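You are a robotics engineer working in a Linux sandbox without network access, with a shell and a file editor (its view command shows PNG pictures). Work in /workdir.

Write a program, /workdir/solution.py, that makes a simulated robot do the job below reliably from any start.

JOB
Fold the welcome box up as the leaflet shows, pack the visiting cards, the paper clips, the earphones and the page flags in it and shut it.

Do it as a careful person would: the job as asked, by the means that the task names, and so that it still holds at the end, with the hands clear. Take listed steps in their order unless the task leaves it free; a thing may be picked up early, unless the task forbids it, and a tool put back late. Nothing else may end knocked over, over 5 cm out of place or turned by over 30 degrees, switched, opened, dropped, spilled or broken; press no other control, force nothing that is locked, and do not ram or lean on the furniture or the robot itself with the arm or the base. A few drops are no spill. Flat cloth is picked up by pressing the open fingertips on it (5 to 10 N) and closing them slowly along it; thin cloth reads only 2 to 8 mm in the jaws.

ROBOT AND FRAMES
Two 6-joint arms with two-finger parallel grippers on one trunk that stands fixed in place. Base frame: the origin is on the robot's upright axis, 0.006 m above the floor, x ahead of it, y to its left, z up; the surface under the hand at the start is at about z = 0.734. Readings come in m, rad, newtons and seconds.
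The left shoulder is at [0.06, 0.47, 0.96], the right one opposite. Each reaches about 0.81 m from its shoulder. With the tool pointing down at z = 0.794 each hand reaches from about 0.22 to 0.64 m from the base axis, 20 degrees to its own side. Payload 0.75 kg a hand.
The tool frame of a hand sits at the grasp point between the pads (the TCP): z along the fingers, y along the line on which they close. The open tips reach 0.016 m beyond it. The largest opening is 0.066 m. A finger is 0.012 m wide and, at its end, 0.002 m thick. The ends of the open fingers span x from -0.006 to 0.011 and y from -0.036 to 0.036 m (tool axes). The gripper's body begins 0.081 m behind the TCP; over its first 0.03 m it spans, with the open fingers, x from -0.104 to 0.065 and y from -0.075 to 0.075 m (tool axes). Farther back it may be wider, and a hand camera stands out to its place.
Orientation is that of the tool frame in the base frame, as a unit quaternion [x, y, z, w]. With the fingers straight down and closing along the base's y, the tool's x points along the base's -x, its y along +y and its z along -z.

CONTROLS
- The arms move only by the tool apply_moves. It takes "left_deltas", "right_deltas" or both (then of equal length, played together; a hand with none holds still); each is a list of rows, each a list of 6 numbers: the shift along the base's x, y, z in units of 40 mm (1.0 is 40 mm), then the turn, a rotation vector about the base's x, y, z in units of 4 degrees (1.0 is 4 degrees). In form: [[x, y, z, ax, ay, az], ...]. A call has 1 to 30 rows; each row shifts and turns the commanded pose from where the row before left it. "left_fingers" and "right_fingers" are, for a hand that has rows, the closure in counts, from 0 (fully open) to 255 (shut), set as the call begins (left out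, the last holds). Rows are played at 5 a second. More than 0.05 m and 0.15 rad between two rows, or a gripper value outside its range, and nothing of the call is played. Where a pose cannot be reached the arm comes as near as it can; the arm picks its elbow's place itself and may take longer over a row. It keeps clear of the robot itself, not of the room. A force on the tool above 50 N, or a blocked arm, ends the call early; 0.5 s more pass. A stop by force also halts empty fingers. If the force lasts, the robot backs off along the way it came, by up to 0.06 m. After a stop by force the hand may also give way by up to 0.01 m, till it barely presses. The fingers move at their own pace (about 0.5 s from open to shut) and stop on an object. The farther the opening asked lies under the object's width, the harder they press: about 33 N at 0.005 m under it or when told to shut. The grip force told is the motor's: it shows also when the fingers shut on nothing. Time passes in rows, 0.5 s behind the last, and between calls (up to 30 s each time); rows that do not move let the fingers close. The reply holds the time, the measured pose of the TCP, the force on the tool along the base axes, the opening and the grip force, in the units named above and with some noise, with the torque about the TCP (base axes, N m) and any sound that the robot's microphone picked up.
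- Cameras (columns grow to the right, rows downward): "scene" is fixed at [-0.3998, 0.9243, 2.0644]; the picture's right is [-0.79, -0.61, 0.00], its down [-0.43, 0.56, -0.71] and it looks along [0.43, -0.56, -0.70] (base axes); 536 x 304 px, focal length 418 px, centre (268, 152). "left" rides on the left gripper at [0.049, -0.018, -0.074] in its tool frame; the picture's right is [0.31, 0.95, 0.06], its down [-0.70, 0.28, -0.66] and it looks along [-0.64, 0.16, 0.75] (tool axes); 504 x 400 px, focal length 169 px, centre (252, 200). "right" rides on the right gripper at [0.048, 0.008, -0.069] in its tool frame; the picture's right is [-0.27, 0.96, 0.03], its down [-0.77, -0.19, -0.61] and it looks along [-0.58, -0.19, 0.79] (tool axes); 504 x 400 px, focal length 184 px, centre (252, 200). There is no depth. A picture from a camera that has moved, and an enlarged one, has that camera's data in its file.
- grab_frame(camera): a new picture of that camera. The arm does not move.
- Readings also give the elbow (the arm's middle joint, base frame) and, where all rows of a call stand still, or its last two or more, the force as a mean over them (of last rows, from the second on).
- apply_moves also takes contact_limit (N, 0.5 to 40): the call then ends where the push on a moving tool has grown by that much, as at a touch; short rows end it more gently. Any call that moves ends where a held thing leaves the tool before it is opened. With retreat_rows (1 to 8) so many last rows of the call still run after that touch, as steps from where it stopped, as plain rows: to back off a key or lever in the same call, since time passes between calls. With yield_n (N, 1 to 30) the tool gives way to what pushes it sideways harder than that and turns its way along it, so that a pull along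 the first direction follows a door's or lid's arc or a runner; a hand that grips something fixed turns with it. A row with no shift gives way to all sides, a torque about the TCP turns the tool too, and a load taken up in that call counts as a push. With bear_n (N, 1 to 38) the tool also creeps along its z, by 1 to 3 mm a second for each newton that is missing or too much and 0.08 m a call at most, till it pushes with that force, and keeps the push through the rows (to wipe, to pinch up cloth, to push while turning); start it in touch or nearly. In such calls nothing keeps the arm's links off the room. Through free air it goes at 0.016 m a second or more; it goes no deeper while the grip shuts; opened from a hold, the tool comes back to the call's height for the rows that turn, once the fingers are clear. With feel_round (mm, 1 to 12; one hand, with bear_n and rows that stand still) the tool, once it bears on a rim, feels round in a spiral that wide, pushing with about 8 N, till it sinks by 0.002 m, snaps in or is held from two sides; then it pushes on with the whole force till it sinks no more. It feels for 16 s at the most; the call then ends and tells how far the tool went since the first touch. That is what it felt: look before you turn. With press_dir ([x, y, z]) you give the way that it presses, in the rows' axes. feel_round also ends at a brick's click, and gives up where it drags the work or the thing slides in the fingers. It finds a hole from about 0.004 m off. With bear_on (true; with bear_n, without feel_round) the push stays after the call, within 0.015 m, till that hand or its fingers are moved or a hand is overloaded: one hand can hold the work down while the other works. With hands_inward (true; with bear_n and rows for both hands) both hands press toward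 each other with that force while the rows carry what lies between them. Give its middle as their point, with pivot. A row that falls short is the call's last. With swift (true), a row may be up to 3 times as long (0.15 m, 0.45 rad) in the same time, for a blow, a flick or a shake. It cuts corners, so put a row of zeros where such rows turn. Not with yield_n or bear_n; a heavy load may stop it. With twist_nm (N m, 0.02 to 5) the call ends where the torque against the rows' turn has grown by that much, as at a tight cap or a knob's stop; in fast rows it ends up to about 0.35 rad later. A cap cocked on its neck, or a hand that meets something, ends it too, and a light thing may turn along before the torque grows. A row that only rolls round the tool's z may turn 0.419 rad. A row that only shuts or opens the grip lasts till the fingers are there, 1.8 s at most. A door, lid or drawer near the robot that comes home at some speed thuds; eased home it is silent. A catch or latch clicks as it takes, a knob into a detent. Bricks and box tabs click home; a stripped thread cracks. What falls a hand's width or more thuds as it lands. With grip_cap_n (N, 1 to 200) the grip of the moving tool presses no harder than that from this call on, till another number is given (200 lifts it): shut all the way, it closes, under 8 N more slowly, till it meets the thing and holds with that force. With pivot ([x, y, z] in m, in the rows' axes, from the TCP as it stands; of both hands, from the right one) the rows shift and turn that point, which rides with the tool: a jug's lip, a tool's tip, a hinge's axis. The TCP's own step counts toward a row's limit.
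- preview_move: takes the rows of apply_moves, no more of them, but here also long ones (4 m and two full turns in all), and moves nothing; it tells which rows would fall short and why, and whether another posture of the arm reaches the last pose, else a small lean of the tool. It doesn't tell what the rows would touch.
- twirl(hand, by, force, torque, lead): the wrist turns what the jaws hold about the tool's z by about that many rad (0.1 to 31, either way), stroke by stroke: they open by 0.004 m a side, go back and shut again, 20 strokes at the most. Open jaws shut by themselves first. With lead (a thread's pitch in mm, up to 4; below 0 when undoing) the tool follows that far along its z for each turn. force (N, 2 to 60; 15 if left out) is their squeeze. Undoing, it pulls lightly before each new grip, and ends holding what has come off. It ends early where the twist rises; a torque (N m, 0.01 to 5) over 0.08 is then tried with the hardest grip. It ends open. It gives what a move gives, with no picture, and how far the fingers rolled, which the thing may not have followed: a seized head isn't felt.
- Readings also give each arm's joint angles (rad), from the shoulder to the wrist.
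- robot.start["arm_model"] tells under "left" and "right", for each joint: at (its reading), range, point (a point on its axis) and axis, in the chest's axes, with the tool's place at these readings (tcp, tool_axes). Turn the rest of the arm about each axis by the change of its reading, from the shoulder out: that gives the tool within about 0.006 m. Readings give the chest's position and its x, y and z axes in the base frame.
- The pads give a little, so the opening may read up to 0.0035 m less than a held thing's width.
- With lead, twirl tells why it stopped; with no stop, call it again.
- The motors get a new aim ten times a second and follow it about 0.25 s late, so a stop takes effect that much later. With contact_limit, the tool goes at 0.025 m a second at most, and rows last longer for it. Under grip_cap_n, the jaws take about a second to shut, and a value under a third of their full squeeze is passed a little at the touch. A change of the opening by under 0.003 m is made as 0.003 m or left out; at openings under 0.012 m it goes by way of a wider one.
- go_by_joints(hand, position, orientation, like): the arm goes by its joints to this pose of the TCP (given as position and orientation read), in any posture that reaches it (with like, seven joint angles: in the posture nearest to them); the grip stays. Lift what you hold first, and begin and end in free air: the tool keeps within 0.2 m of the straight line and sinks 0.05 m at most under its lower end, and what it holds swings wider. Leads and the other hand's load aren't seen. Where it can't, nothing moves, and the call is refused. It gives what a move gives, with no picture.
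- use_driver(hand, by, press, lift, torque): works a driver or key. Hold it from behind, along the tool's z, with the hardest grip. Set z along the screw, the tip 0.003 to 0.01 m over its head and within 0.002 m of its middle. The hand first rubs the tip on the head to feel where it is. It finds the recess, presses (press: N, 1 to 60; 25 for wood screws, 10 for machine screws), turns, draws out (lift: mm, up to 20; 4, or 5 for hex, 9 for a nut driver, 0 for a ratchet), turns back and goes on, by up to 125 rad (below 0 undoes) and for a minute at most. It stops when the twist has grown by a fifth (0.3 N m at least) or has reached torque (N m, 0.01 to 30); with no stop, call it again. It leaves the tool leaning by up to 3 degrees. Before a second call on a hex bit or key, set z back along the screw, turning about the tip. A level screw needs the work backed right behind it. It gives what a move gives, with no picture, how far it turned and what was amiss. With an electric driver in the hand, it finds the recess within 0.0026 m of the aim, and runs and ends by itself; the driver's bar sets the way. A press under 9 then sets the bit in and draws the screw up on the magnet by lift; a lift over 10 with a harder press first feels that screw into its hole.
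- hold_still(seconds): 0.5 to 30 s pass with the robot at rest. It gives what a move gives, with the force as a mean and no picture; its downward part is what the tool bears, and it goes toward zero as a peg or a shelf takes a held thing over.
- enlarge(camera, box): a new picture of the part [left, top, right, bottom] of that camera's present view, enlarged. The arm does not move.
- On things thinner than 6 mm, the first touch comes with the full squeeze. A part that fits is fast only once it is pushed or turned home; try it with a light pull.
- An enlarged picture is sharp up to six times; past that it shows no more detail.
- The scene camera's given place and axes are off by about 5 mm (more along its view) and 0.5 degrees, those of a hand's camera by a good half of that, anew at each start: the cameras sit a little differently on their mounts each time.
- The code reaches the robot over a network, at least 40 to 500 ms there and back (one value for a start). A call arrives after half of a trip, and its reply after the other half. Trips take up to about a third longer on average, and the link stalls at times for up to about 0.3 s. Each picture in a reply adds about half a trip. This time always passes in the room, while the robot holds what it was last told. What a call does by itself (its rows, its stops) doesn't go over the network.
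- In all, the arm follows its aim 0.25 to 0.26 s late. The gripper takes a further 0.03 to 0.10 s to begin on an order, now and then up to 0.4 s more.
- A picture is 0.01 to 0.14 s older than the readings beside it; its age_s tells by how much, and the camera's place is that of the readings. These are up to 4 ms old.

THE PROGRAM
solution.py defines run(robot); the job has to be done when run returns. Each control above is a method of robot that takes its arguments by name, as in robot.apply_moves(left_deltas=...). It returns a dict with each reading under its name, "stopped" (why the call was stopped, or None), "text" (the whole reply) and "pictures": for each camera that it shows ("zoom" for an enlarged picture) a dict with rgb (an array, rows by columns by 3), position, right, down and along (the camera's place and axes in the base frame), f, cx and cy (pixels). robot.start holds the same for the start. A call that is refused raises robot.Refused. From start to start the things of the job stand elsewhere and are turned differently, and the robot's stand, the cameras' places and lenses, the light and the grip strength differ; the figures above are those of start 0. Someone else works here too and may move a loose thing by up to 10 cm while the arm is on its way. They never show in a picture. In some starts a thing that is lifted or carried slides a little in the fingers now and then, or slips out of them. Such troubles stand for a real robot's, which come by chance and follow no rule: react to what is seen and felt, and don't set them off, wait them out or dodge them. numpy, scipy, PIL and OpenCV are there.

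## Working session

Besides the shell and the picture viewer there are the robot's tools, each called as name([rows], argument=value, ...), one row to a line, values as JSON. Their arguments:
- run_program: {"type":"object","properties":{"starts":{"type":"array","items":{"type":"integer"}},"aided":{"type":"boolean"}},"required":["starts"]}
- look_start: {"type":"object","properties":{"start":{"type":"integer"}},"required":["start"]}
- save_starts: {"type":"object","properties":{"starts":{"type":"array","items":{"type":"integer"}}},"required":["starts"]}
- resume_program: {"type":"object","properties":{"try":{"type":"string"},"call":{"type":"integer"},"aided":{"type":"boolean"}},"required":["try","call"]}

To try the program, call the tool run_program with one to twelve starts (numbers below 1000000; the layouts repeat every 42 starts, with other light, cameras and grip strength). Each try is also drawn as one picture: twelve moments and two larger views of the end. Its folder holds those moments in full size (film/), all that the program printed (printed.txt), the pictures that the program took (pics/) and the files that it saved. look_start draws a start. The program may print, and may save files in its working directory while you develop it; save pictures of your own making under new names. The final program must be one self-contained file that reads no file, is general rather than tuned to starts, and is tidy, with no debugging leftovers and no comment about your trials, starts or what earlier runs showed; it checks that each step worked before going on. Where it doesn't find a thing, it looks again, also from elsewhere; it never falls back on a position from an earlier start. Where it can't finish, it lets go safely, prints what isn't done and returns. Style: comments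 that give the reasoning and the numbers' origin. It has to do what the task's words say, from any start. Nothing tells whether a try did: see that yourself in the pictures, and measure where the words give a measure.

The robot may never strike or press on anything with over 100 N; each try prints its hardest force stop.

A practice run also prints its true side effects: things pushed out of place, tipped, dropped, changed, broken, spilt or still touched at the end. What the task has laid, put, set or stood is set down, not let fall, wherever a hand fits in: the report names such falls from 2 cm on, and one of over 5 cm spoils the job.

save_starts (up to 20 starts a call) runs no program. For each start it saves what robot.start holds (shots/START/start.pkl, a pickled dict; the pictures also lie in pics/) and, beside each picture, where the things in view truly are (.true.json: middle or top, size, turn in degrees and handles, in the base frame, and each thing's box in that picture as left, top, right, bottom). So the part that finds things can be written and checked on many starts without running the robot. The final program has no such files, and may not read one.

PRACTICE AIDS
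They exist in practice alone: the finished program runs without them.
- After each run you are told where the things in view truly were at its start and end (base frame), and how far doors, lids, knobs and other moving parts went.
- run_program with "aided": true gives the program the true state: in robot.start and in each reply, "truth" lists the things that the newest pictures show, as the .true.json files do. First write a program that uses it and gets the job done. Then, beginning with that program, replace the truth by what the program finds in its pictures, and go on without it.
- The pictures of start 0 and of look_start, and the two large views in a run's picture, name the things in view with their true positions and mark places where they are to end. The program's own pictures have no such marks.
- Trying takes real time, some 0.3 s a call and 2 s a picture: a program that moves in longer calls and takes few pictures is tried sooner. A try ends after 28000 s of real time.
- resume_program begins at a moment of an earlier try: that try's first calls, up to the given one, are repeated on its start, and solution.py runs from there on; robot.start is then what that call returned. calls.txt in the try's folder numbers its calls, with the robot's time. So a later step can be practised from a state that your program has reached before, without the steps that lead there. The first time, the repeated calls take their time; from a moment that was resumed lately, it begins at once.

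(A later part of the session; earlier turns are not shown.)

```bash
cd /workdir && cat src/d_fold.py
```

```text
# ======================================================================== folding
# The box's frame: origin on the table under the middle of the base, +y toward the lid, +x away from the robot.

# A flat panel: a point under its hinge, the way from there to its free edge, and how far that is.
Leaf = namedtuple("Leaf", "hinge out length")


def low_corner(axes, across=0.0):
    """The corner of a fingertip (12 mm wide) that is nearest the table."""
    return TIPS[0] + (6.0 if axes[2, 0] < 0 else -6.0), across, TIPS[2]


def sweep(arm, panel, axes, tip, stations, step=5.0):
    """Takes the tip round a hinge; a station is (angle, radius, force toward the hinge, force onward)."""
    aims = []
    for angle, radius, inward, onward in stations:
        spoke, ahead = cos(angle) * panel.out + sin(angle) * EZ, cos(angle) * EZ - sin(angle) * panel.out
        aims.append(Aim(panel.hinge + radius * spoke, axes, tip, onward * ahead - inward * spoke))
    arm.follow(aims, step)
    return ahead


GRIP, PINCH_X = 15, 38.0
BACK_WALL = Leaf(81.5 * EY, EY, 49.1)
TRAY = ['front wall', 'wall top', 'inner wall'] + [(name, side) for name in ('side', 'front ear') for side in (1, -1)]


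class Job:
    def __init__(self, rig):
        self.rig, self.eyes = rig, Eyes(rig)
        self.packer = Packer(rig, self.eyes)

    def look(self):
        self.eyes.find_blank()
        self.eyes.calibrate()
        frame = self.rig.frame
        self.back, self.front = self.rig.arms[::frame.hand]
        self.home = Frame([WORK_X, 0, frame.origin[2]], 0, frame.hand)

    def hold(self, arm, y, newtons, lean, opening=WIDE, flipped=False):
        """Holds the card down at (0, y), with the hand leaning toward its own side, out of the other's way."""
        side = 1 if arm is self.back else -1
        axes = tool(90 * (-side if flipped else side), 0, lean * side)
        arm.swing(axes, (0, y, 100), low_corner(axes), opening=opening)
        arm.nudge(-91 * EZ)
        arm.settle()
        if not arm.touch():
            raise Trouble('no card under the holding hand')
        arm.press(-newtons * EZ)
        self.rig.holder = arm

    def inspect(self, arm, *loose, y=120):
        """Looks down on the box with the free hand: it creeps under every push, and its creases spring back."""
        end, views = 1 if arm is self.back else -1, []
        for x in (-45, 30):
            arm.swing(tool(180, 0, 14 * end), (x, y * end, 170), opening=WIDE)
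            views.append(self.eyes.view(arm))
        self.eyes.track(views, loose)

    def zones(self):
        """The parts of the table that the blank passes over on its way to the work place."""
        frames = self.rig.frame, self.home
        return [cv2.convexHull(np.float32([frame.to_base(panel.outline)[:, :2] for frame in frames]).reshape(-1, 2)) for panel in BLANK.values()]

    def drag(self):
        """Slides the flat blank to the work place, with the corners of the fingertips in its two slots.

        Pressing on the card is not enough: it may cling to the table more than to the fingers.
        """
        rig, arm, slots = self.rig, self.front, np.array([0.0, -75.3, 1.0])
        for _ in range(6):
            start = rig.frame
            shift, yaw = start.from_base(self.home.origin), (self.home.yaw - start.yaw) * start.hand
            if norm(shift) < 8 and abs(yaw) < 2.5:
                return
            way = [start.moved(*part * shift[:2], part * yaw) for part in np.linspace(0, 1, 5)]
            axes = min((tool(heading, 0, lean) for heading in (90, 270) for lean in (-35, -45, 25)), key=lambda axes: max(
                strain(arm.side, frame.to_base(slots - 16 * axes[:, 2]), frame.tool_to_base(axes)) for frame in way))
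            arm.swing(axes, slots + 60 * EZ, low_corner(axes), opening=WIDE)
            arm.nudge(-53 * EZ)
            arm.settle(1.2)
            arm.touch()
            arm.press(-6 * EZ)
            arm.nudge(*[ZERO] * 6, opening=0, grip_cap_n=14)
            if arm.opening > 54:        # the card between the slots is 59 mm wide
                held = arm.where()
                arm.follow([Aim(frame.to_base(held + 5 * EZ), frame.tool_to_base(axes), low_corner(axes)) for frame in way], 5, frame=Frame())
                rig.frame = self.home
                arm.nudge(-4 * EZ)
            arm.nudge(ZERO, ZERO, ZERO, ZERO, 20 * EZ, 60 * EZ, force=ZERO, opening=WIDE, grip_cap_n=200)
            self.eyes.visit(arm, (270, 0, 30), (0, 0, 140))
            self.eyes.track([self.eyes.view(arm)])
        raise Trouble('the blank could not be slid to the work place')

    def let_go(self, arm, away=100):
        self.rig.holder = None
        arm.nudge(ZERO, 90 * EZ, 110 * EZ + away * (EY if arm is self.back else -EY), force=ZERO)

    def pry(self, arm, panel, axes, top=32, push=12, lift=4, sag=7):
        """Bends a flat panel up a little, so that a fingertip fits under its edge.

        No tip slides under 3 mm card. But a pad pressed on the card's edge takes it along by friction,
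        and a crease bent by 30 degrees keeps about 12.
        """
        tip = low_corner(axes, WIDE / 2 * np.sign(axes[:, 1] @ panel.out))
        # The tip has to land close by: it sticks on the table, and over a long slide it jumps the edge.
        for gap, harder in ((3.0, 0), (4.5, 0), (2.0, 3), (3.0, 5), (6.0, 3)):
            spot, inward = panel.hinge + (panel.length + gap) * panel.out, push + harder
            arm.swing(axes, spot + 80 * EZ, tip, opening=WIDE)
            arm.nudge(-74 * EZ)
            arm.settle()
            # The blank may overhang the table, and then there is nothing to rest the tip on.
            rest = -4 * EZ if arm.touch(reach=4) else ZERO
            arm.go(axes, spot + max(arm.where()[2], -1.0) * EZ, tip=tip, force=rest)
            arm.nudge(-2 * panel.out, force=rest - 7 * panel.out)
            arm.give_way([panel.out])
            arm.nudge(ZERO, force=rest / 2 - inward * panel.out)
            arm.give_way([panel.out])
            felt = panel._replace(hinge=arm.where() - panel.length * panel.out)
            if abs((felt.hinge - panel.hinge) @ panel.out) < 7:
                ahead = sweep(arm, felt, axes, tip, [(10, panel.length, inward, lift), (top, panel.length, inward, lift + 1)], 4)
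                # A tip that has slipped off has nothing left to push on and flies toward the hinge.
                there = arm.lag() @ ahead < 2.5 or arm.insist([ahead], 12, within=2.5)
                if there and abs(norm(arm.where() - felt.hinge) - panel.length) < sag:
                    sweep(arm, felt, axes, tip, [(top - 5, panel.length + 8, 0, 0)])
                    arm.nudge(70 * EZ)
                    return
            arm.press(ZERO)
            arm.nudge(10 * EZ, 80 * EZ + 10 * panel.out)
            self.inspect(arm, y=max(120, abs(panel.hinge[1]) + 40))
        raise Trouble('a panel would not come off the table')

    def fold(self, arm, panel, axes, over):
        """Folds a pried panel to `over` degrees and holds it there; the crease keeps 0.7 of what exceeds 22."""
        tip = low_corner(axes, WIDE / 2 * np.sign(axes[:, 1] @ panel.out))
        edge, radius = panel.length, panel.length - 10
        arm.swing(axes, panel.hinge + (edge + 5) * panel.out + 80 * EZ, tip, opening=WIDE)
        arm.nudge(-76 * EZ)
        arm.settle(1.2)
        under = [(4, edge - 5, 3, 0), (15, edge - 5, 5, 3), (30, edge - 7, 4, 4), (45, radius, 1, 4)]
        sweep(arm, panel, axes, tip, under, 4)
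        ahead = sweep(arm, panel, axes, tip, [(angle, radius, 0, 3) for angle in [*np.arange(60, over - 5, 15), over]])
        arm.insist([ahead], 6, within=3)
        self.rig.wait(15)       # the crease goes on setting for about that long
        sweep(arm, panel, axes, tip, [(over - 20, radius + 4, 0, 0), (110, edge, 0, 0), (80, edge + 8, 0, 0)], 10)
        arm.go(axes, panel.hinge + 15 * panel.out + 90 * EZ, tip=tip)

    def fold_sides(self):
        sides = {('side', side): (Leaf(np.array([86.5 * side, 55, 0]), side * EX, 49.3), tool(90, 10 * side, 23 + 13 * side)) for side in (-1, 1)}
        self.hold(self.front, 30, 24, 45)
        self.inspect(self.back, y=180)
        for name, (panel, axes) in sides.items():
            self.pry(self.back, panel, axes)
            self.eyes.angles[name] = 12
            self.inspect(self.back, name, y=180)
        self.let_go(self.front, 0)
        self.hold(self.front, -52, 24, 45)
        self.inspect(self.back)
        for name, (panel, axes) in sides.items():
            self.fold(self.back, panel, axes, 132)
            self.eyes.angles[name] = 80
            self.inspect(self.back, name)

    def fold_ear(self, arm, side, over):
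        """Turns an ear in round its upright crease.

        Pushed at its top, the ear would lean the side wall in and jam on the table. So the flat inner face of
        one finger starts it low down, and the hand then turns so that the finger's edge takes it on.
        """
        end = 1 if arm is self.back else -1

        def axes(angle):
            return tool(end * (90 + side * np.clip(15 + angle / 2, 0, 45)), 10 * side * np.clip(1.5 - angle / 90, 0, 1),
                        end * (28 if side > 0 else 8 + angle / 10))

        def station(angle, radius, height, across=15):
            return Aim((side * (90 - radius * sin(angle)), end * (78 + radius * cos(angle)), height), axes(angle), (3, across * side * end, 16))

        tip = 3, WIDE / 2 * side * end, 16
        arm.swing(axes(-30), (126 * side, 122 * end, 90), tip, opening=WIDE)
        arm.go(axes(-30), (124 * side, 122 * end, 35), (116 * side, 122 * end, 14), tip=tip)
        arm.settle()
        arm.follow([station(-5, 44, 13, WIDE / 2)], 8)
        arm.follow([station(angle, 44 + angle / 22, 13 + angle / 12) for angle in [*range(20, over, 14), over]], 8, opening=30)
        self.rig.wait(12)
        arm.follow([station(over - 30, 48, 28), station(75, 46, 35), station(70, 44, 90)], 15)

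    def fold_ears(self):
        for side in (-1, 1):
            self.fold_ear(self.back, side, 125)
            self.eyes.angles['back ear', side] = 87
            self.inspect(self.back)
        self.eyes.park(self.back)
        self.let_go(self.front)
        self.hold(self.back, 30, 22, 38, opening=0)
        self.inspect(self.front)
        for side in (-1, 1):
            self.fold_ear(self.front, side, 125)
            self.eyes.angles['front ear', side] = 80
            self.inspect(self.front)

    def raise_front_wall(self):
        arm, wall, axes = self.front, Leaf(np.array([0.0, -81.6, 0.0]), -EY, 102.7), tool(180, 0, -30)
        self.pry(arm, Leaf(-112 * EY, -EY, 72.3), tool(180, 0, -12), top=35, push=10, lift=2, sag=14)
        self.let_go(self.back, 40)
        self.inspect(arm, ('side', 1), ('side', -1), 'wall top')
        self.pin_ears()
        wall = wall._replace(hinge=wall.hinge + PINCH_X * EX)
        arm.swing(axes, (PINCH_X, -205, 50), opening=0)
        arm.go(axes, (PINCH_X, -195, 3))
        arm.settle(1.5)
        sweep(arm, wall, axes, TIPS, [(2, 98, 2, 0), (15, 97, 3, 2), (30, 94, 2, 2), (45, 90, 1, 2)] + [(angle, 90, 0, 2) for angle in (60, 75, 85)])
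        for opening in (60, 54, 48, 42, 38):
            self.back.go(self.back.aim().axes, (0, 70 + opening / 5, self.back.where()[2] - 2), tip=self.back.aim().tip, force=(0, -2, -15), step=3, opening=opening)

    def pin_ears(self):
        """Lays one finger on each back ear and draws the ears together: that holds both sides upright and the box down."""
        arm, axes, flank = self.back, tool(90, 0, 58), (22.4, 0, -29)
        arm.swing(axes, (0, 84, 110), flank, opening=WIDE)
        arm.nudge(-44 * EZ)
        arm.settle()
        arm.go(axes, (0, 84, 48), tip=flank, force=(0, -2, -8), step=3)
        arm.give_way([EZ])
        self.rig.holder = arm

    def roll_inner_wall(self):
        arm = self.front

        def along(angle):
            return np.array([0, -cos(angle), sin(angle)])

        for wall, top, inner, lean in ((86, 35, 10, 30), (86, 55, 15, 28), (86, 75, 15, 24), (86, 90, 20, 20), (86, 92, 38, 14), (86, 92, 53, 8), (86, 92, 64, 5)):
            ridge = np.array([PINCH_X, -81.6, 1.5]) + 49.3 * along(wall)
            ahead = along(wall + top + inner + 90)
            point = ridge + 6.5 * along(wall + top) + 36 * along(wall + top + inner) - 2 * ahead
            opening = (point[1] - ridge[1] + 2.5) / cos(lean)
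            arm.go(tool(180, 0, -lean), point, tip=(3, opening / 2, 16), force=3 * ahead * [1, ahead[1] > 0, 1], step=4, opening=opening)
            arm.insist([EY, EZ], 12, within=3)

    def pinch_walls(self):
        arm = self.front

        def tilt(angle, y, down, **options):
            arm.go(tool(180, 0, -angle), *[(PINCH_X, y, np.clip(arm.where()[2], 5, 12))] * 5, force=-down * EZ, **options)

        for _ in range(6):
            for down in range(10, 28, 3):
                arm.go(tool(180, 0, -4), (PINCH_X, -73, np.clip(arm.where()[2] - 2, 8, 22)), force=-down * EZ, step=3, opening=23)
                if arm.where()[2] < 10:
                    break
            tilt(-3, -74, 3)
            tilt(-3, -76, 3, opening=0)
            for angle in (2, 6, 9, 2):
                tilt(angle, -78, 3)
                if arm.opening < 9.5:
                    arm.go(tool(180), arm.where(), force=-8 * EZ)
                    self.rig.frame = self.rig.frame.moved(0, arm.where()[1] + 78.4)
                    return
        raise Trouble('the tabs did not get over their slots')

    def press_tabs(self):
        arm, axes = self.back, tool(90, -10, 44)
        self.let_go(arm, 0)
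        arm.go(axes, (-64, 0, 100), (-64, -76, 85), (-64, -76, 59), tip=low_corner(axes), opening=0)
        arm.settle(1.2)
        arm.touch()
        arm.press(-15 * EZ)
        self.front.nudge(*[ZERO] * 5, force=ZERO, opening=13)
        arm.press(-28 * EZ)
        self.rig.wait(8)
        self.let_go(arm, 150)
        self.release_wall()
        self.eyes.angles.update({name: 90 for name in TRAY})

    def grip_wall(self):
        """The front hand takes the tray by its double wall."""
        arm = self.front
        arm.swing(tool(180, -8), (0, -78, 110), opening=36)
        arm.nudge(-50 * EZ)
        arm.settle()
        arm.go(tool(180, -8), (0, -78, GRIP), step=10)
        arm.nudge(*[ZERO] * 4, opening=3)
        if not 6 < arm.opening < 12:
            raise Trouble('the hand missed the front wall')

    def slide_tray(self, y):
        self.rig.frame = self.home.moved(0, y)
        self.front.go(tool(180, -8), (0, -78, GRIP), step=10)

    def release_wall(self):
        self.rig.holder = None
        self.front.nudge(ZERO, ZERO, force=ZERO, opening=36)
        self.front.nudge(100 * EZ)

    def tuck_ear(self, side):
        arm, axes = self.back, tool(90, 0, 24 + 4 * side)

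        def station(angle, height=28):
            return side * (88 - 46 * sin(angle)), 78 + 46 * cos(angle), height

        arm.swing(axes, station(35, 110), opening=0)
        arm.go(axes, station(35))
        arm.settle()
        arm.go(axes, *map(station, (55, 75, 90, 105, 120, 130, 140)), step=6)
        self.rig.wait(12)
        arm.go(axes, *map(station, (110, 80, 55)), station(55, 110), step=12)

    def lift_lid(self):
        """The front hand rocks the gripped tray forward, so that the other gets its fingers under the lid."""
        arm, axes, edge = self.back, tool(180, 0, 70), np.array([0.0, -83.0, 0.0])

        def rocked(tilt):
            return Aim(edge + turn(EX, tilt) @ [0, 5, GRIP], turn(EX, tilt) @ tool(180, -8))

        arm.swing(axes, (0, 350, 150), opening=0)
        arm.go(axes, (0, 345, 95))
        self.front.follow([rocked(tilt) for tilt in (10, 20, 28)], 5)
        say(self, 'rocked'); shot(self, 500, (0, 120, 50))
        arm.go(axes, (0, 330, 62), (0, 265, 62), step=12)
        self.front.follow([rocked(tilt) for tilt in (20, 10, 0)], 5)
        self.release_wall()

    def raise_back_wall(self):
        arm, axes, wall, tip = self.back, tool(180, 0, 41), BACK_WALL, (2, 1, 16)
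        self.hold(self.front, -18, 24, 26, flipped=True)
        arm.follow([Aim((0, 215, 100), tool(180, 0, 70), tip), Aim((0, 165, 115), tool(180, 0, 70), tip), Aim((0, 142, 60), tool(180, 0, 62), tip), Aim((0, 134, 28), tool(180, 0, 44), tip), Aim((0, 136, 6), axes, tip)], 8)
        arm.settle()
        arm.touch()
        arm.nudge(-arm.lag(), force=-4 * EZ)
        arm.nudge(-2 * wall.out, force=-3 * EZ - 8 * wall.out)
        arm.give_way([wall.out])
        arm.nudge(ZERO, force=-1.5 * EZ - 13 * wall.out)
        arm.give_way([wall.out])
        felt = wall._replace(hinge=arm.where() - wall.length * wall.out)
        sweep(arm, felt, axes, tip, [(angle, wall.length, 13 - angle / 12, 5) for angle in (10, 25, 40, 55, 70, 84)], 4)
        self.rig.wait(5)
        sweep(arm, wall, tool(180, 0, 55), tip, [(70, 52, 0, 0), (35, 65, 0, 0), (25, 260, 0, 0)], 15)

    def lay_lid(self):
        arm, axes = self.back, tool(90, 0, 8)
        arm.swing(axes, (-112, 290, 210))
        arm.go(axes, (-112, 100, 210), (-105, 100, 160), (-100, 150, 155), (-95, 190, 130), (-60, 220, 100), (0, 165, 65), (0, 112, 45), step=15)
        shot(self, 500, (0, 120, 50))
        sweep(arm, BACK_WALL, axes, TIPS, [(angle, 43, 0, -6) for angle in (45, 30, 15, 5)], 4)
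        arm.insist([EZ], 14)
        self.rig.wait(12)
        arm.follow([Aim((0, 135, 20), axes), Aim((0, 265, 12), tool(90, 0, 30))], 15)
        self.let_go(self.front, 0)
        self.hold(self.front, 156, 24, 30, flipped=True)
        self.eyes.angles.update({'base': 20, 'back wall': 20})
        shot(self, 500, (0, 120, 50))

    def fold_lid_panels(self):
        arm = self.back
        arm.nudge(120 * EZ + 60 * EY)
        self.inspect(arm, y=310)
        for side, lean in ((1, 24), (-1, 12)):
            wing, axes = Leaf(np.array([82.0 * side, 248, 0]), side * EX, 41.3), tool(270, 10 * side, lean)
            self.pry(arm, wing._replace(hinge=wing.hinge - 25 * EY), axes)
            self.fold(arm, wing, axes, 158)
            self.eyes.angles['wing', side] = 88
            self.inspect(arm, ('wing', side), y=310)
        flap, axes = Leaf(283.5 * EY, EY, 42), tool(180, 0, 14)
        self.pry(arm, flap, axes)
        self.fold(arm, flap, axes, 118)
        self.eyes.angles['flap'] = 68
        self.inspect(arm, 'flap', y=310)

    def shut(self, *angles):
        arm = self.back
        for angle in angles:
            lower = np.array([0, 83.0, 38.0])
            span = np.array([0, 81.5, 50.6]) + turn(EX, angle) @ [0, 1.5, 48] - lower
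            arm.go(tool(180, 0, np.degrees(np.arctan2(span[2], -span[1]))), lower, tip=(2, norm(span) / 2, 16), force=(0, -7, -3), step=4, opening=norm(span))
```

```bash
cd /workdir && cat src/b_vision.py src/c_eyes.py
```

```text
# ======================================================================== the blank
# The box's frame: origin on the table under the middle of the base, +y toward the lid, +x away from the robot.

CARD = 3.0      # thickness
# A panel of the flat blank hangs on `parent` by a crease that lies `crease` mm out along `out`.
# The outlines are measured from pictures of the blank, rectified to the table.
Panel = namedtuple('Panel', 'parent out crease outline')


def both_halves(*half):
    return [*half, *[(-x, y) for x, y in half[::-1]]]


def blank():
    panels = {
        'base': Panel(None, -EY, -81.5, both_halves((86.5, -81.6), (86.5, 81.5))),
        'front wall': Panel('base', -EY, 81.6, both_halves((88.5, -130.9), (88.5, -81.6))),
        'wall top': Panel('front wall', -EY, 130.9, both_halves((84.0, -137.4), (84.0, -130.9))),
        'inner wall': Panel('wall top', -EY, 137.4, both_halves((81.0, -184.3), (84.0, -137.4))),
        'back wall': Panel('base', EY, 81.5, both_halves((86.7, 81.5), (86.7, 130.6))),
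        'lid': Panel('back wall', EY, 130.6, both_halves((82.8, 130.6), (82.8, 283.5))),
        'flap': Panel('lid', EY, 283.5, both_halves((77.0, 283.5), (65.2, 325.5)))}
    paired = {
        'side': Panel('base', EX, 86.5, [(86.5, -79), (135.8, -79), (135.8, 79), (86.5, 79)]),
        'front ear': Panel('side', -EY, 78.0, [(90.2, -78), (90.2, -138), (123.5, -138), (133.8, -118), (133.8, -78)]),
        'back ear': Panel('side', EY, 78.0, [(90.2, 78), (90.2, 134.7), (123.5, 134.7), (133.8, 114.7), (133.8, 78)]),
        'tab': Panel('inner wall', -EY, 184.3, [(30, -184.3), (32, -187.3), (62.5, -187.3), (65.5, -184.3)]),
        'wing': Panel('lid', EX, 82.0, [(82, 137.5), (90, 139), (98, 144.7), (107.3, 154.6), (115.2, 166.5),
                                        (123.3, 183), (123.3, 262), (82, 278.4)])}
    for name, (parent, out, crease, outline) in paired.items():
        for side in (1, -1):      # far and near
            panels[name, side] = Panel((parent, side) if parent in paired else parent, out * [side, 1, 1], crease,
                                       [(side * x, y) for x, y in outline])
    return {name: panel._replace(outline=np.pad(panel.outline, ((0, 0), (0, 1)))) for name, panel in panels.items()}


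def rim_of(outline, step=5.0):
    """Points along a convex outline, and the way out of it at each."""
    points, normals = [], []
    for a, b in zip(outline, np.roll(outline, -1, axis=0)):
        count, normal = int(norm(b - a) / step), unit(np.cross(b - a, EZ))
        points += [a + (b - a) * (i + 0.5) / count for i in range(count)]
        normals += [normal * np.sign(normal @ (a - outline.mean(0)))] * count
    return np.array(points), np.array(normals)


def face_of(outline, step=15.0):
    """A grid of points inside an outline."""
    grid = [(x, y, 0.0) for x in np.arange(-135 + step / 2, 135, step) for y in np.arange(-178, 325, step)]
    return np.reshape([p for p in grid if cv2.pointPolygonTest(np.float32(outline[:, :2]), p[:2], False) > 0], (-1, 3))


BLANK = blank()
RIMS = {name: rim_of(panel.outline) for name, panel in BLANK.items()}
FACES = {name: face_of(panel.outline) for name, panel in BLANK.items()}


def folded(angles, points):
    """Where each panel's points get to when the creases are bent by `angles`; z counts from the card's middle."""
    poses = {None: (np.eye(3), CARD / 2 * EZ)}
    for name, panel in BLANK.items():
        axes, origin = poses[panel.parent]
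        if angles.get(name):
            bend, pivot = turn(np.cross(panel.out, EZ), angles[name]), panel.crease * panel.out
            axes, origin = axes @ bend, origin + axes @ (pivot - bend @ pivot)
        poses[name] = axes, origin
    return np.concatenate([own @ poses[name][0].T + poses[name][1] for name, own in points.items()], axis=-2)


# ======================================================================== seeing

def white_of(picture):
    """A camera's colour cast: the table and the walls are nearly grey, and they are the palest things in view."""
    colours = picture['rgb'].reshape(-1, 3) + 3.0
    white = np.median(colours[colours.min(1) >= np.percentile(colours.min(1), 75)], axis=0)
    return white / white[1]


class View:
    """A picture, freed of its colour cast, and the true place of its camera."""

    def __init__(self, picture, white, arm=None):
        self.colour = cv2.GaussianBlur(np.float32((picture['rgb'] + 3.0) / white), (0, 0), 0.7)
        self.colour /= np.percentile(self.colour[..., 0], 85)       # the table, or the card, comes to about 1
        self.focal, self.centre = picture['f'], np.array([picture['cx'], picture['cy']]) - 0.5
        (self.place, self.axes), self.arm = camera_pose(picture), arm
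        if arm:
            axes = self.axes @ arm.mount[1].T
            self.q = joint_angles(arm.side, self.place - axes @ arm.mount[0], axes)
            self.correct()

    def correct(self):
        (tcp, axes), mount, seat = self.arm.true_pose(self.q), self.arm.mount, self.arm.seat
        self.place, self.axes = tcp + axes @ (mount[0] + seat[:3]), axes @ spin(seat[3:]) @ mount[1]

    def depth(self, points):
        return (points - self.place) @ self.axes[:, 2]

    def pixels(self, points):
        seen = (points - self.place) @ self.axes
        return self.centre + self.focal * seen[..., :2] / np.maximum(seen[..., 2:], 1.0)

    def card(self):
        """+1 where the picture shows brown card, -1 where it shows something else, 0 where it is dark (an arm)."""
        red, green, blue = np.log(cv2.GaussianBlur(self.colour, (0, 0), 1.0)).transpose(2, 0, 1)
        # Against the table, the card has 9 to 21 % more red than green and 16 to 46 % more green than blue.
        brown = (red - blue > 0.17) & (red - green > 0.03) & (red - green < 0.4)
        return np.float32(np.where(brown, 1.0 * (red > -1.0), -1.0 * (red > -0.75)))

    def cuts(self):
        """From 0 to 1, how much each pixel looks like a cut edge of the card, with its dark and light flutes."""
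        contrast = cv2.morphologyEx(np.log(self.colour[..., 2]), cv2.MORPH_GRADIENT, np.ones((3, 3)))
        # The black arms also make sharp edges; unlike the flutes, they are dark over more than a few pixels.
        arms = cv2.dilate(cv2.erode(np.uint8(self.colour[..., 0] < 0.3), np.ones((4, 4))), np.ones((11, 11)))
        return np.float32((contrast / 0.35).clip(0, 1) * (cv2.dilate(self.card(), np.ones((5, 5))) > 0) * (arms == 0))

    def table(self):
        """1 where the picture shows bare table: grey, light and even."""
        colour = np.log(cv2.GaussianBlur(self.colour, (0, 0), 1.5))
        steps = cv2.morphologyEx(colour[..., 1], cv2.MORPH_GRADIENT, np.ones((5, 5)))
        return np.float32((np.ptp(colour, axis=2) < 0.15) & (colour[..., 1] > -0.75) & (steps < 0.08))


def sample(image, pixels):
    """The image at a 2-D array of pixels; 0 outside it."""
    return cv2.remap(image, np.float32(np.clip(pixels, -9, 9999)), None, cv2.INTER_LINEAR)


def search(score, middle, span, count=4000):
    """The best place within middle +- span, by ever finer random trials round the best so far."""
    rng, span = np.random.default_rng(0), np.array(span, float)
    trials = middle + span * rng.uniform(-1, 1, (count, len(span)))
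    jitter = span / count ** (1 / np.count_nonzero(span))
    for kept in (40, 20, 10):
        best = trials[np.argsort(-score(trials))[:kept]]
        trials = np.vstack([best, best.repeat(1000 // kept, axis=0) + jitter * rng.normal(size=(1000, len(span)))])
        trials, jitter = np.clip(trials, middle - span, middle + span), jitter / 2
    scores = score(trials)
    return trials[scores.argmax()], scores.max()


def placed(points, poses):
    """Points (or one set for each pose) laid at each of some level poses (x, y, yaw)."""
    x, y, yaw = poses.T[:3, :, None]
    u, v, z = np.moveaxis(points, -1, 0)
    return np.stack(np.broadcast_arrays(x + cos(yaw) * u - sin(yaw) * v, y + sin(yaw) * u + cos(yaw) * v, z), axis=-1)


def locate_box(views, frame, angles, span, count=4000):
    """Roughly, the frame in which the box covers most card and least else, and the net share that is card."""
    points, masks = folded(angles, FACES), [view.card() for view in views]

    def score(poses):
        laid = frame.to_base(placed(points, poses))
        return sum(sample(mask, view.pixels(laid)).mean(1) for view, mask in zip(views, masks)) / len(views)

    pose, share = search(score, ZERO, span, count)
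    return frame.moved(*pose), share


def card_edges(view, rim, reach):
    """Looks across the box's expected silhouette for the step from card to table.

    `rim` holds each rim point on the card's upper and lower face, a little along the edge and a little inward.
    Gives which points were found, on which face, where in the picture, and the picture's way across the edge.
    """
    upper, lower, ahead, inward = view.pixels(rim)
    along = (ahead - upper) / np.maximum(norm(ahead - upper, axis=1), 1e-9)[:, None]
    across = along[:, ::-1] * [1, -1]
    across *= np.sign(((upper - inward) * across).sum(1))[:, None]
    face = (((lower - upper) * across).sum(1) > 0).astype(int)
    expected, in_front = np.where(face[:, None], lower, upper), view.depth(rim[0]) > 30
    covered, first = np.zeros(view.colour.shape[:2], np.float32), 0
    for points, _ in RIMS.values():
        own = np.flatnonzero(in_front[first:first + len(points)]) + first
        first += len(points)
        if len(own):
            cv2.fillConvexPoly(covered, cv2.convexHull(np.int32(np.round(np.vstack([upper[own], lower[own]])))), 1.0)
    free = np.flatnonzero(in_front & (sample(covered, (expected + 2.5 * across)[None])[0] < 0.5))
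    # Profiles in half pixels, with 3 pixels more at each end to judge the colours on both sides.
    # A dark background is an arm more often than the floor, so it is trusted only once the fit is close.
    darkest, reach = 0.33 * (reach > 4), np.clip(reach * view.focal / view.depth(rim[0, free]), 2, 40)[:, None]
    offsets = np.arange(-43, 43.1, 0.5)
    profile = sum(sample(view.colour, (expected + k * along)[free, None] + offsets[:, None] * across[free, None]) for k in (-1, 0, 1)) / 3
    brown, light = np.log((profile[..., 0] + 0.01) / (profile[..., 2] + 0.01)), ndimage.minimum_filter1d(profile[..., 0], 13)
    slope = ndimage.gaussian_filter1d(profile[..., 2] - profile[..., 0], 1.5, order=1)
    inside, outside = np.roll(brown, 6, axis=1), np.roll(brown, -6, axis=1)
    fitting = (inside - outside > 0.15) & (inside > 0.17) & (inside < 1.0) & (outside < 0.2) & (light > darkest) & (abs(offsets) <= reach)
    merit = slope * fitting * np.exp(-0.5 * (offsets / reach) ** 2)
    rows = np.flatnonzero(merit.max(1) > 0.004)
    peak, found = merit[rows].argmax(1), free[rows]
    before, top, after = (slope[rows, peak + k] for k in (-1, 0, 1))
    offset = offsets[peak] + 0.5 * np.clip((before - after) / (2 * (before - 2 * top + after) - 1e-9), -1, 1)
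    return found, face[found], expected[found] + offset[:, None] * across[found], across[found]


# The rim points as card_edges() wants them.
RIM_MARKS = {name: np.array([points + CARD / 2 * EZ, points - CARD / 2 * EZ, points + CARD / 2 * EZ + np.cross(EZ, normals),
                             points + CARD / 2 * EZ - normals]) for name, (points, normals) in RIMS.items()}
Fit = namedtuple('Fit', 'shift swing angles covariance points share')


def fit_box(views, frame, angles, spread, loose=(), reaches=(12, 8, 5, 3, 2)):
    """Fits the box's silhouette to some pictures: its shift and turn (rad) in `frame`, and the `loose` creases.

    `spread` is how far each of these may be expected to be off.
    """
    spread = np.array(spread, float)

    def bent(x):
        return {**angles, **{name: angles.get(name, 0) + more for name, more in zip(loose, x[6:])}}

    def rim(x):
        return frame.to_base(folded(bent(x), RIM_MARKS) @ spin(x[3:6]).T + x[:3])

    def misses(x):
        """How far each edge point that was found lies from the silhouette, in mm."""
        marks = rim(x)
        return np.concatenate([((view.pixels(marks[face, found]) - seen) * across).sum(1) * view.depth(marks[0, found]) / view.focal
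                               for view, (found, face, seen, across) in zip(views, edges)])

    x = np.zeros(len(spread))
    for reach in reaches:
        edges = [card_edges(view, rim(x), reach) for view in views]
        slopes = np.transpose([(misses(x + step) - misses(x)) / step.sum() for step in np.diag(spread / 1000)])
        for _ in range(3):      # Gauss-Newton steps in which far-off points count for little
            miss = misses(x)
            weighted = slopes.T / ((reach / 4) ** 2 + miss ** 2)
            covariance = np.linalg.inv(weighted @ slopes + np.diag(spread ** -2))
            x = x - covariance @ (weighted @ miss + x / spread ** 2)
    near = abs(misses(x)) < 1.5
    return Fit(x[:3], x[3:6], bent(x), covariance, near.sum(), near.sum() / max(len(near), 1))


def crease_angle(views, frame, angles, name):
    """The angle of a crease at which the cut edges of all that hangs on it lie best on those in some pictures."""
    hanging, trials = [name], np.arange(-30.0, 120.0)
    for other, panel in BLANK.items():
        if panel.parent in hanging:
            hanging.append(other)
    free = {panel: RIMS[panel][0][RIMS[panel][1] @ BLANK[panel].out > -0.9] for panel in hanging}
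    edges = np.array([folded({**angles, name: angle}, free) for angle in trials])
    scores = sum((sample(view.cuts(), view.pixels(frame.to_base(edges))) ** 2).mean(1) for view in views) * (edges[..., 2].min(1) > -2)
    return trials[ndimage.gaussian_filter1d(scores, 1.5).argmax()], scores


# The four packs' sizes along and across the jaws, and their heights; each is up to 9 % larger or smaller.
PACKS = {'visiting cards': (92.0, 56.5, 20.0), 'page flags': (45.0, 55.0, 18.0),
         'earphones': (69.5, 49.5, 22.5), 'paper clips': (62.5, 42.0, 20.5)}
# A pack as it is seen: `frame` lies under its middle.
Pack = namedtuple('Pack', 'name frame size score')
SIDES = np.array([EX, EY, -EX, -EY])


def find_pack(view, name, frame, span, count=4000):
    """The likeliest place of a pack near `frame`: its colour ends at all four sides, and it has print on top.

    Blocks of the same colours lie about, but they are smaller and carry no print.
    """
    red, green, blue = np.log(view.colour).transpose(2, 0, 1)
    likeness = {'visiting cards': np.minimum(np.minimum(red, green), blue).clip(-0.6) / 0.2,
                'page flags': ((green - red) / 0.4).clip(0, 1),
                'earphones': ((0.62 - view.colour.max(2)) / 0.25).clip(0, 1),
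                'paper clips': ((red - green - 0.2) / 0.5).clip(0, 1)}[name]
    white, size = name == 'visiting cards', np.array(PACKS[name])
    line = int(np.clip(12 * view.focal / norm(frame.origin - view.place), 5, 25))       # a line of print is under 12 mm high
    marks = cv2.morphologyEx(green + blue, cv2.MORPH_BLACKHAT if white else cv2.MORPH_TOPHAT, np.ones((line, line)))
    marks = ((marks - 0.15) / 0.2 if white else (marks - 0.5) / 0.4).clip(0, 1)
    rim = np.array([side + part * np.cross(EZ, side) for side in SIDES for part in np.linspace(-0.8, 0.8, 6)]) / 2
    top, out = np.array([(x, y, 1.0) for x in np.linspace(-0.25, 0.25, 6) for y in np.linspace(-0.25, 0.25, 6)]), SIDES.repeat(6, axis=0)

    def score(poses, margins):
        def at(image, points):
            return sample(image, view.pixels(frame.to_base(placed(points, poses))))

        sizes = size * np.pad(poses[:, None, 3:], ((0, 0), (0, 0), (0, 1)), constant_values=1)
        foot = placed(rim * sizes, poses)
        # Where the camera sees a side face, the colour ends at the foot; white sides are as grey as the table.
        facing = ((frame.from_base(view.place) - foot) * (placed(rim * sizes + out, poses) - foot)).sum(2, keepdims=True) > 0
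        edge = rim * sizes + size[2] * EZ * (white | ~facing)
        steps = np.mean([(at(likeness, edge - margin * out) - at(likeness - 9, edge + margin * out) - 9).clip(0, 1) for margin in margins], axis=0)
        sides = steps.reshape(-1, 4, 6).mean(2)
        return (sides.mean(1) + sides.min(1)) / 2 * (0.4 + 6 * at(marks, top * sizes).mean(1)).clip(0, 1)

    rough, _ = search(lambda poses: score(poses, [6]), [0, 0, 0, 1, 1], (*span, 0, 0), count)
    best, merit = search(lambda poses: score(poses, [1, 2, 4]), rough, (7, 7, 12, 0.11, 0.11), 2000)
    return Pack(name, frame.moved(*best[:3]), size * [*best[3:], 1], merit)


# ======================================================================== looking about

# Where the box is folded: from here both hands reach every panel with the leans that they need.
WORK_X = 406.0
# Poses for calibration, (heading, lean_x, lean_y) and place, for the arm on the +y side of the work place.
# They span the postures of the job, because what is left of the error grows with the distance from them.
SIGHTS = [((180, 0, 14), (0, 150, 160)), ((180, 0, 45), (0, 80, 110)), ((135, -15, 15), (0, 0, 170)),
          ((90, 10, 36), (70, 55, 110)), ((90, -10, 10), (-70, 55, 110)), ((90, 0, 55), (0, 60, 120)),
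          ((180, 10, 0), (-20, 110, 150)), ((270, 10, 24), (60, 130, 110)), ((270, -10, 12), (-70, 130, 110)),
          ((270, 0, 40), (0, 0, 100))]
# How large the errors of the readings run, in the order of Arm.zero, give, shift and seat (the task
# gives some mm and 2 to 6 degrees in all; the forearm and the wrist have most of it).
ERRORS = np.array([12, 6, 8, 40, 20, 40] + [0, 0.5, 0.5, 5, 5, 0] + [3000] * 3 + [3000] * 3 + [4] * 3) / 1000


class Eyes:
    def __init__(self, rig):
        self.rig, self.angles = rig, {}
        pictures = rig.robot.start['pictures']
        self.white = {name: white_of(picture) for name, picture in pictures.items()}

    def view(self, arm=None):
        name = arm.name if arm else 'scene'
        return View(self.rig.robot.grab_frame(camera=name)['pictures'][name], self.white[name], arm)

    def visit(self, arm, lean, point):
        """Goes to a pose that is given for the arm on the +y side of the work place."""
        arm.swing(tool(*lean), point, frame=Frame([WORK_X, 0, self.rig.frame.origin[2]], 0, arm.side), opening=WIDE)

    def park(self, arm):
        self.visit(arm, (180, 0, 0), (-20, 400, 220))

    def find_blank(self):
        views = [self.view(arm) for arm in (None, *self.rig.arms)]
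        frame, _ = locate_box(views, Frame([WORK_X, 0, 740]), {}, (150, 250, 180), 12000)
        # The blank is symmetric, so one with its lid toward -y is the mirror image of one with it toward +y.
        hand = 1 if cos(frame.yaw) > 0 else -1
        self.rig.frame = Frame(frame.origin, (frame.yaw + 90) % 180 - 90, hand)

    def calibrate(self):
        """Finds the errors of both arms' readings, with the flat blank as the target."""
        views = []
        for arm in self.rig.arms:
            self.park(arm)
        for arm in self.rig.arms:
            for lean, point in SIGHTS:
                self.visit(arm, lean, point)
                views.append(self.view(arm))
            self.park(arm)
        print(self.fit_errors(views).max())

    def fit_errors(self, views):
        rig, rough, sightings = self.rig, self.rig.frame, []
        for view in views:
            frame, _ = locate_box([view], rough, {}, (50, 50, 10), 1000)
            fit = fit_box([view], frame, {}, (20, 20, 20, 0.1, 0.1, 0.1), reaches=(25, 16, 12, 8, 5, 3, 2))
            if fit.points > 60 and fit.share > 0.6:
                # The arm itself stands within about 0.6 mm and 2 mrad of its model.
                lever = np.eye(6)
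                lever[:3, 3:] = np.cross(np.eye(3), fit.shift - frame.from_base(view.place)).T
                scatter = fit.covariance + lever @ np.diag([0.6] * 3 + [0.002] * 3) ** 2 @ lever.T
                sightings.append((view, (frame.to_base(fit.shift) - view.place) @ view.axes,
                                  view.axes.T @ frame.axes @ spin(fit.swing), np.linalg.cholesky(np.linalg.inv(scatter)).T))

        def misses(x):
            for arm, errors in zip(rig.arms, x[4:].reshape(2, -1) * ERRORS):
                arm.zero, arm.give, arm.shift, arm.seat = np.split(errors, [6, 12, 15])
                arm.aim_here()
            rig.frame = frame = Frame(rough.origin + x[:3], rough.yaw + x[3], rough.hand)
            found = []
            for view, origin, axes, weights in sightings:
                view.correct()
                found.append(weights @ np.append(frame.from_base(view.place + view.axes @ origin), spin_of(frame.axes.T @ view.axes @ axes)))
            return np.concatenate([*found, x[4:]])

        x = optimize.least_squares(misses, np.ones(4 + 2 * len(ERRORS)), max_nfev=5).x
        best = optimize.least_squares(misses, x, loss='cauchy', f_scale=2.0, max_nfev=12)
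        return np.sqrt((misses(best.x)[:6 * len(sightings)].reshape(-1, 6) ** 2).mean(1))

    def track(self, views, loose=(), spread=15.0):
        """Finds where the box has got to, and how far the `loose` creases are bent."""
        found = []
        for span in (None, (25, 25, 8), (130, 130, 45)):
            frame = locate_box(views, self.rig.frame, self.angles, span)[0] if span else self.rig.frame
            fit = fit_box(views, frame, self.angles, [8, 8, 0.5, 0.002, 0.002, 0.05] + [spread] * len(loose), loose)
            found.append((fit, frame.moved(*fit.shift[:2], np.degrees(fit.swing[2]))))
        fit, frame = max(found, key=lambda pair: pair[0].points)
        if fit.points < 50 or fit.share < 0.7:
            return None
        self.rig.frame, self.angles = frame, fit.angles
        return fit
```

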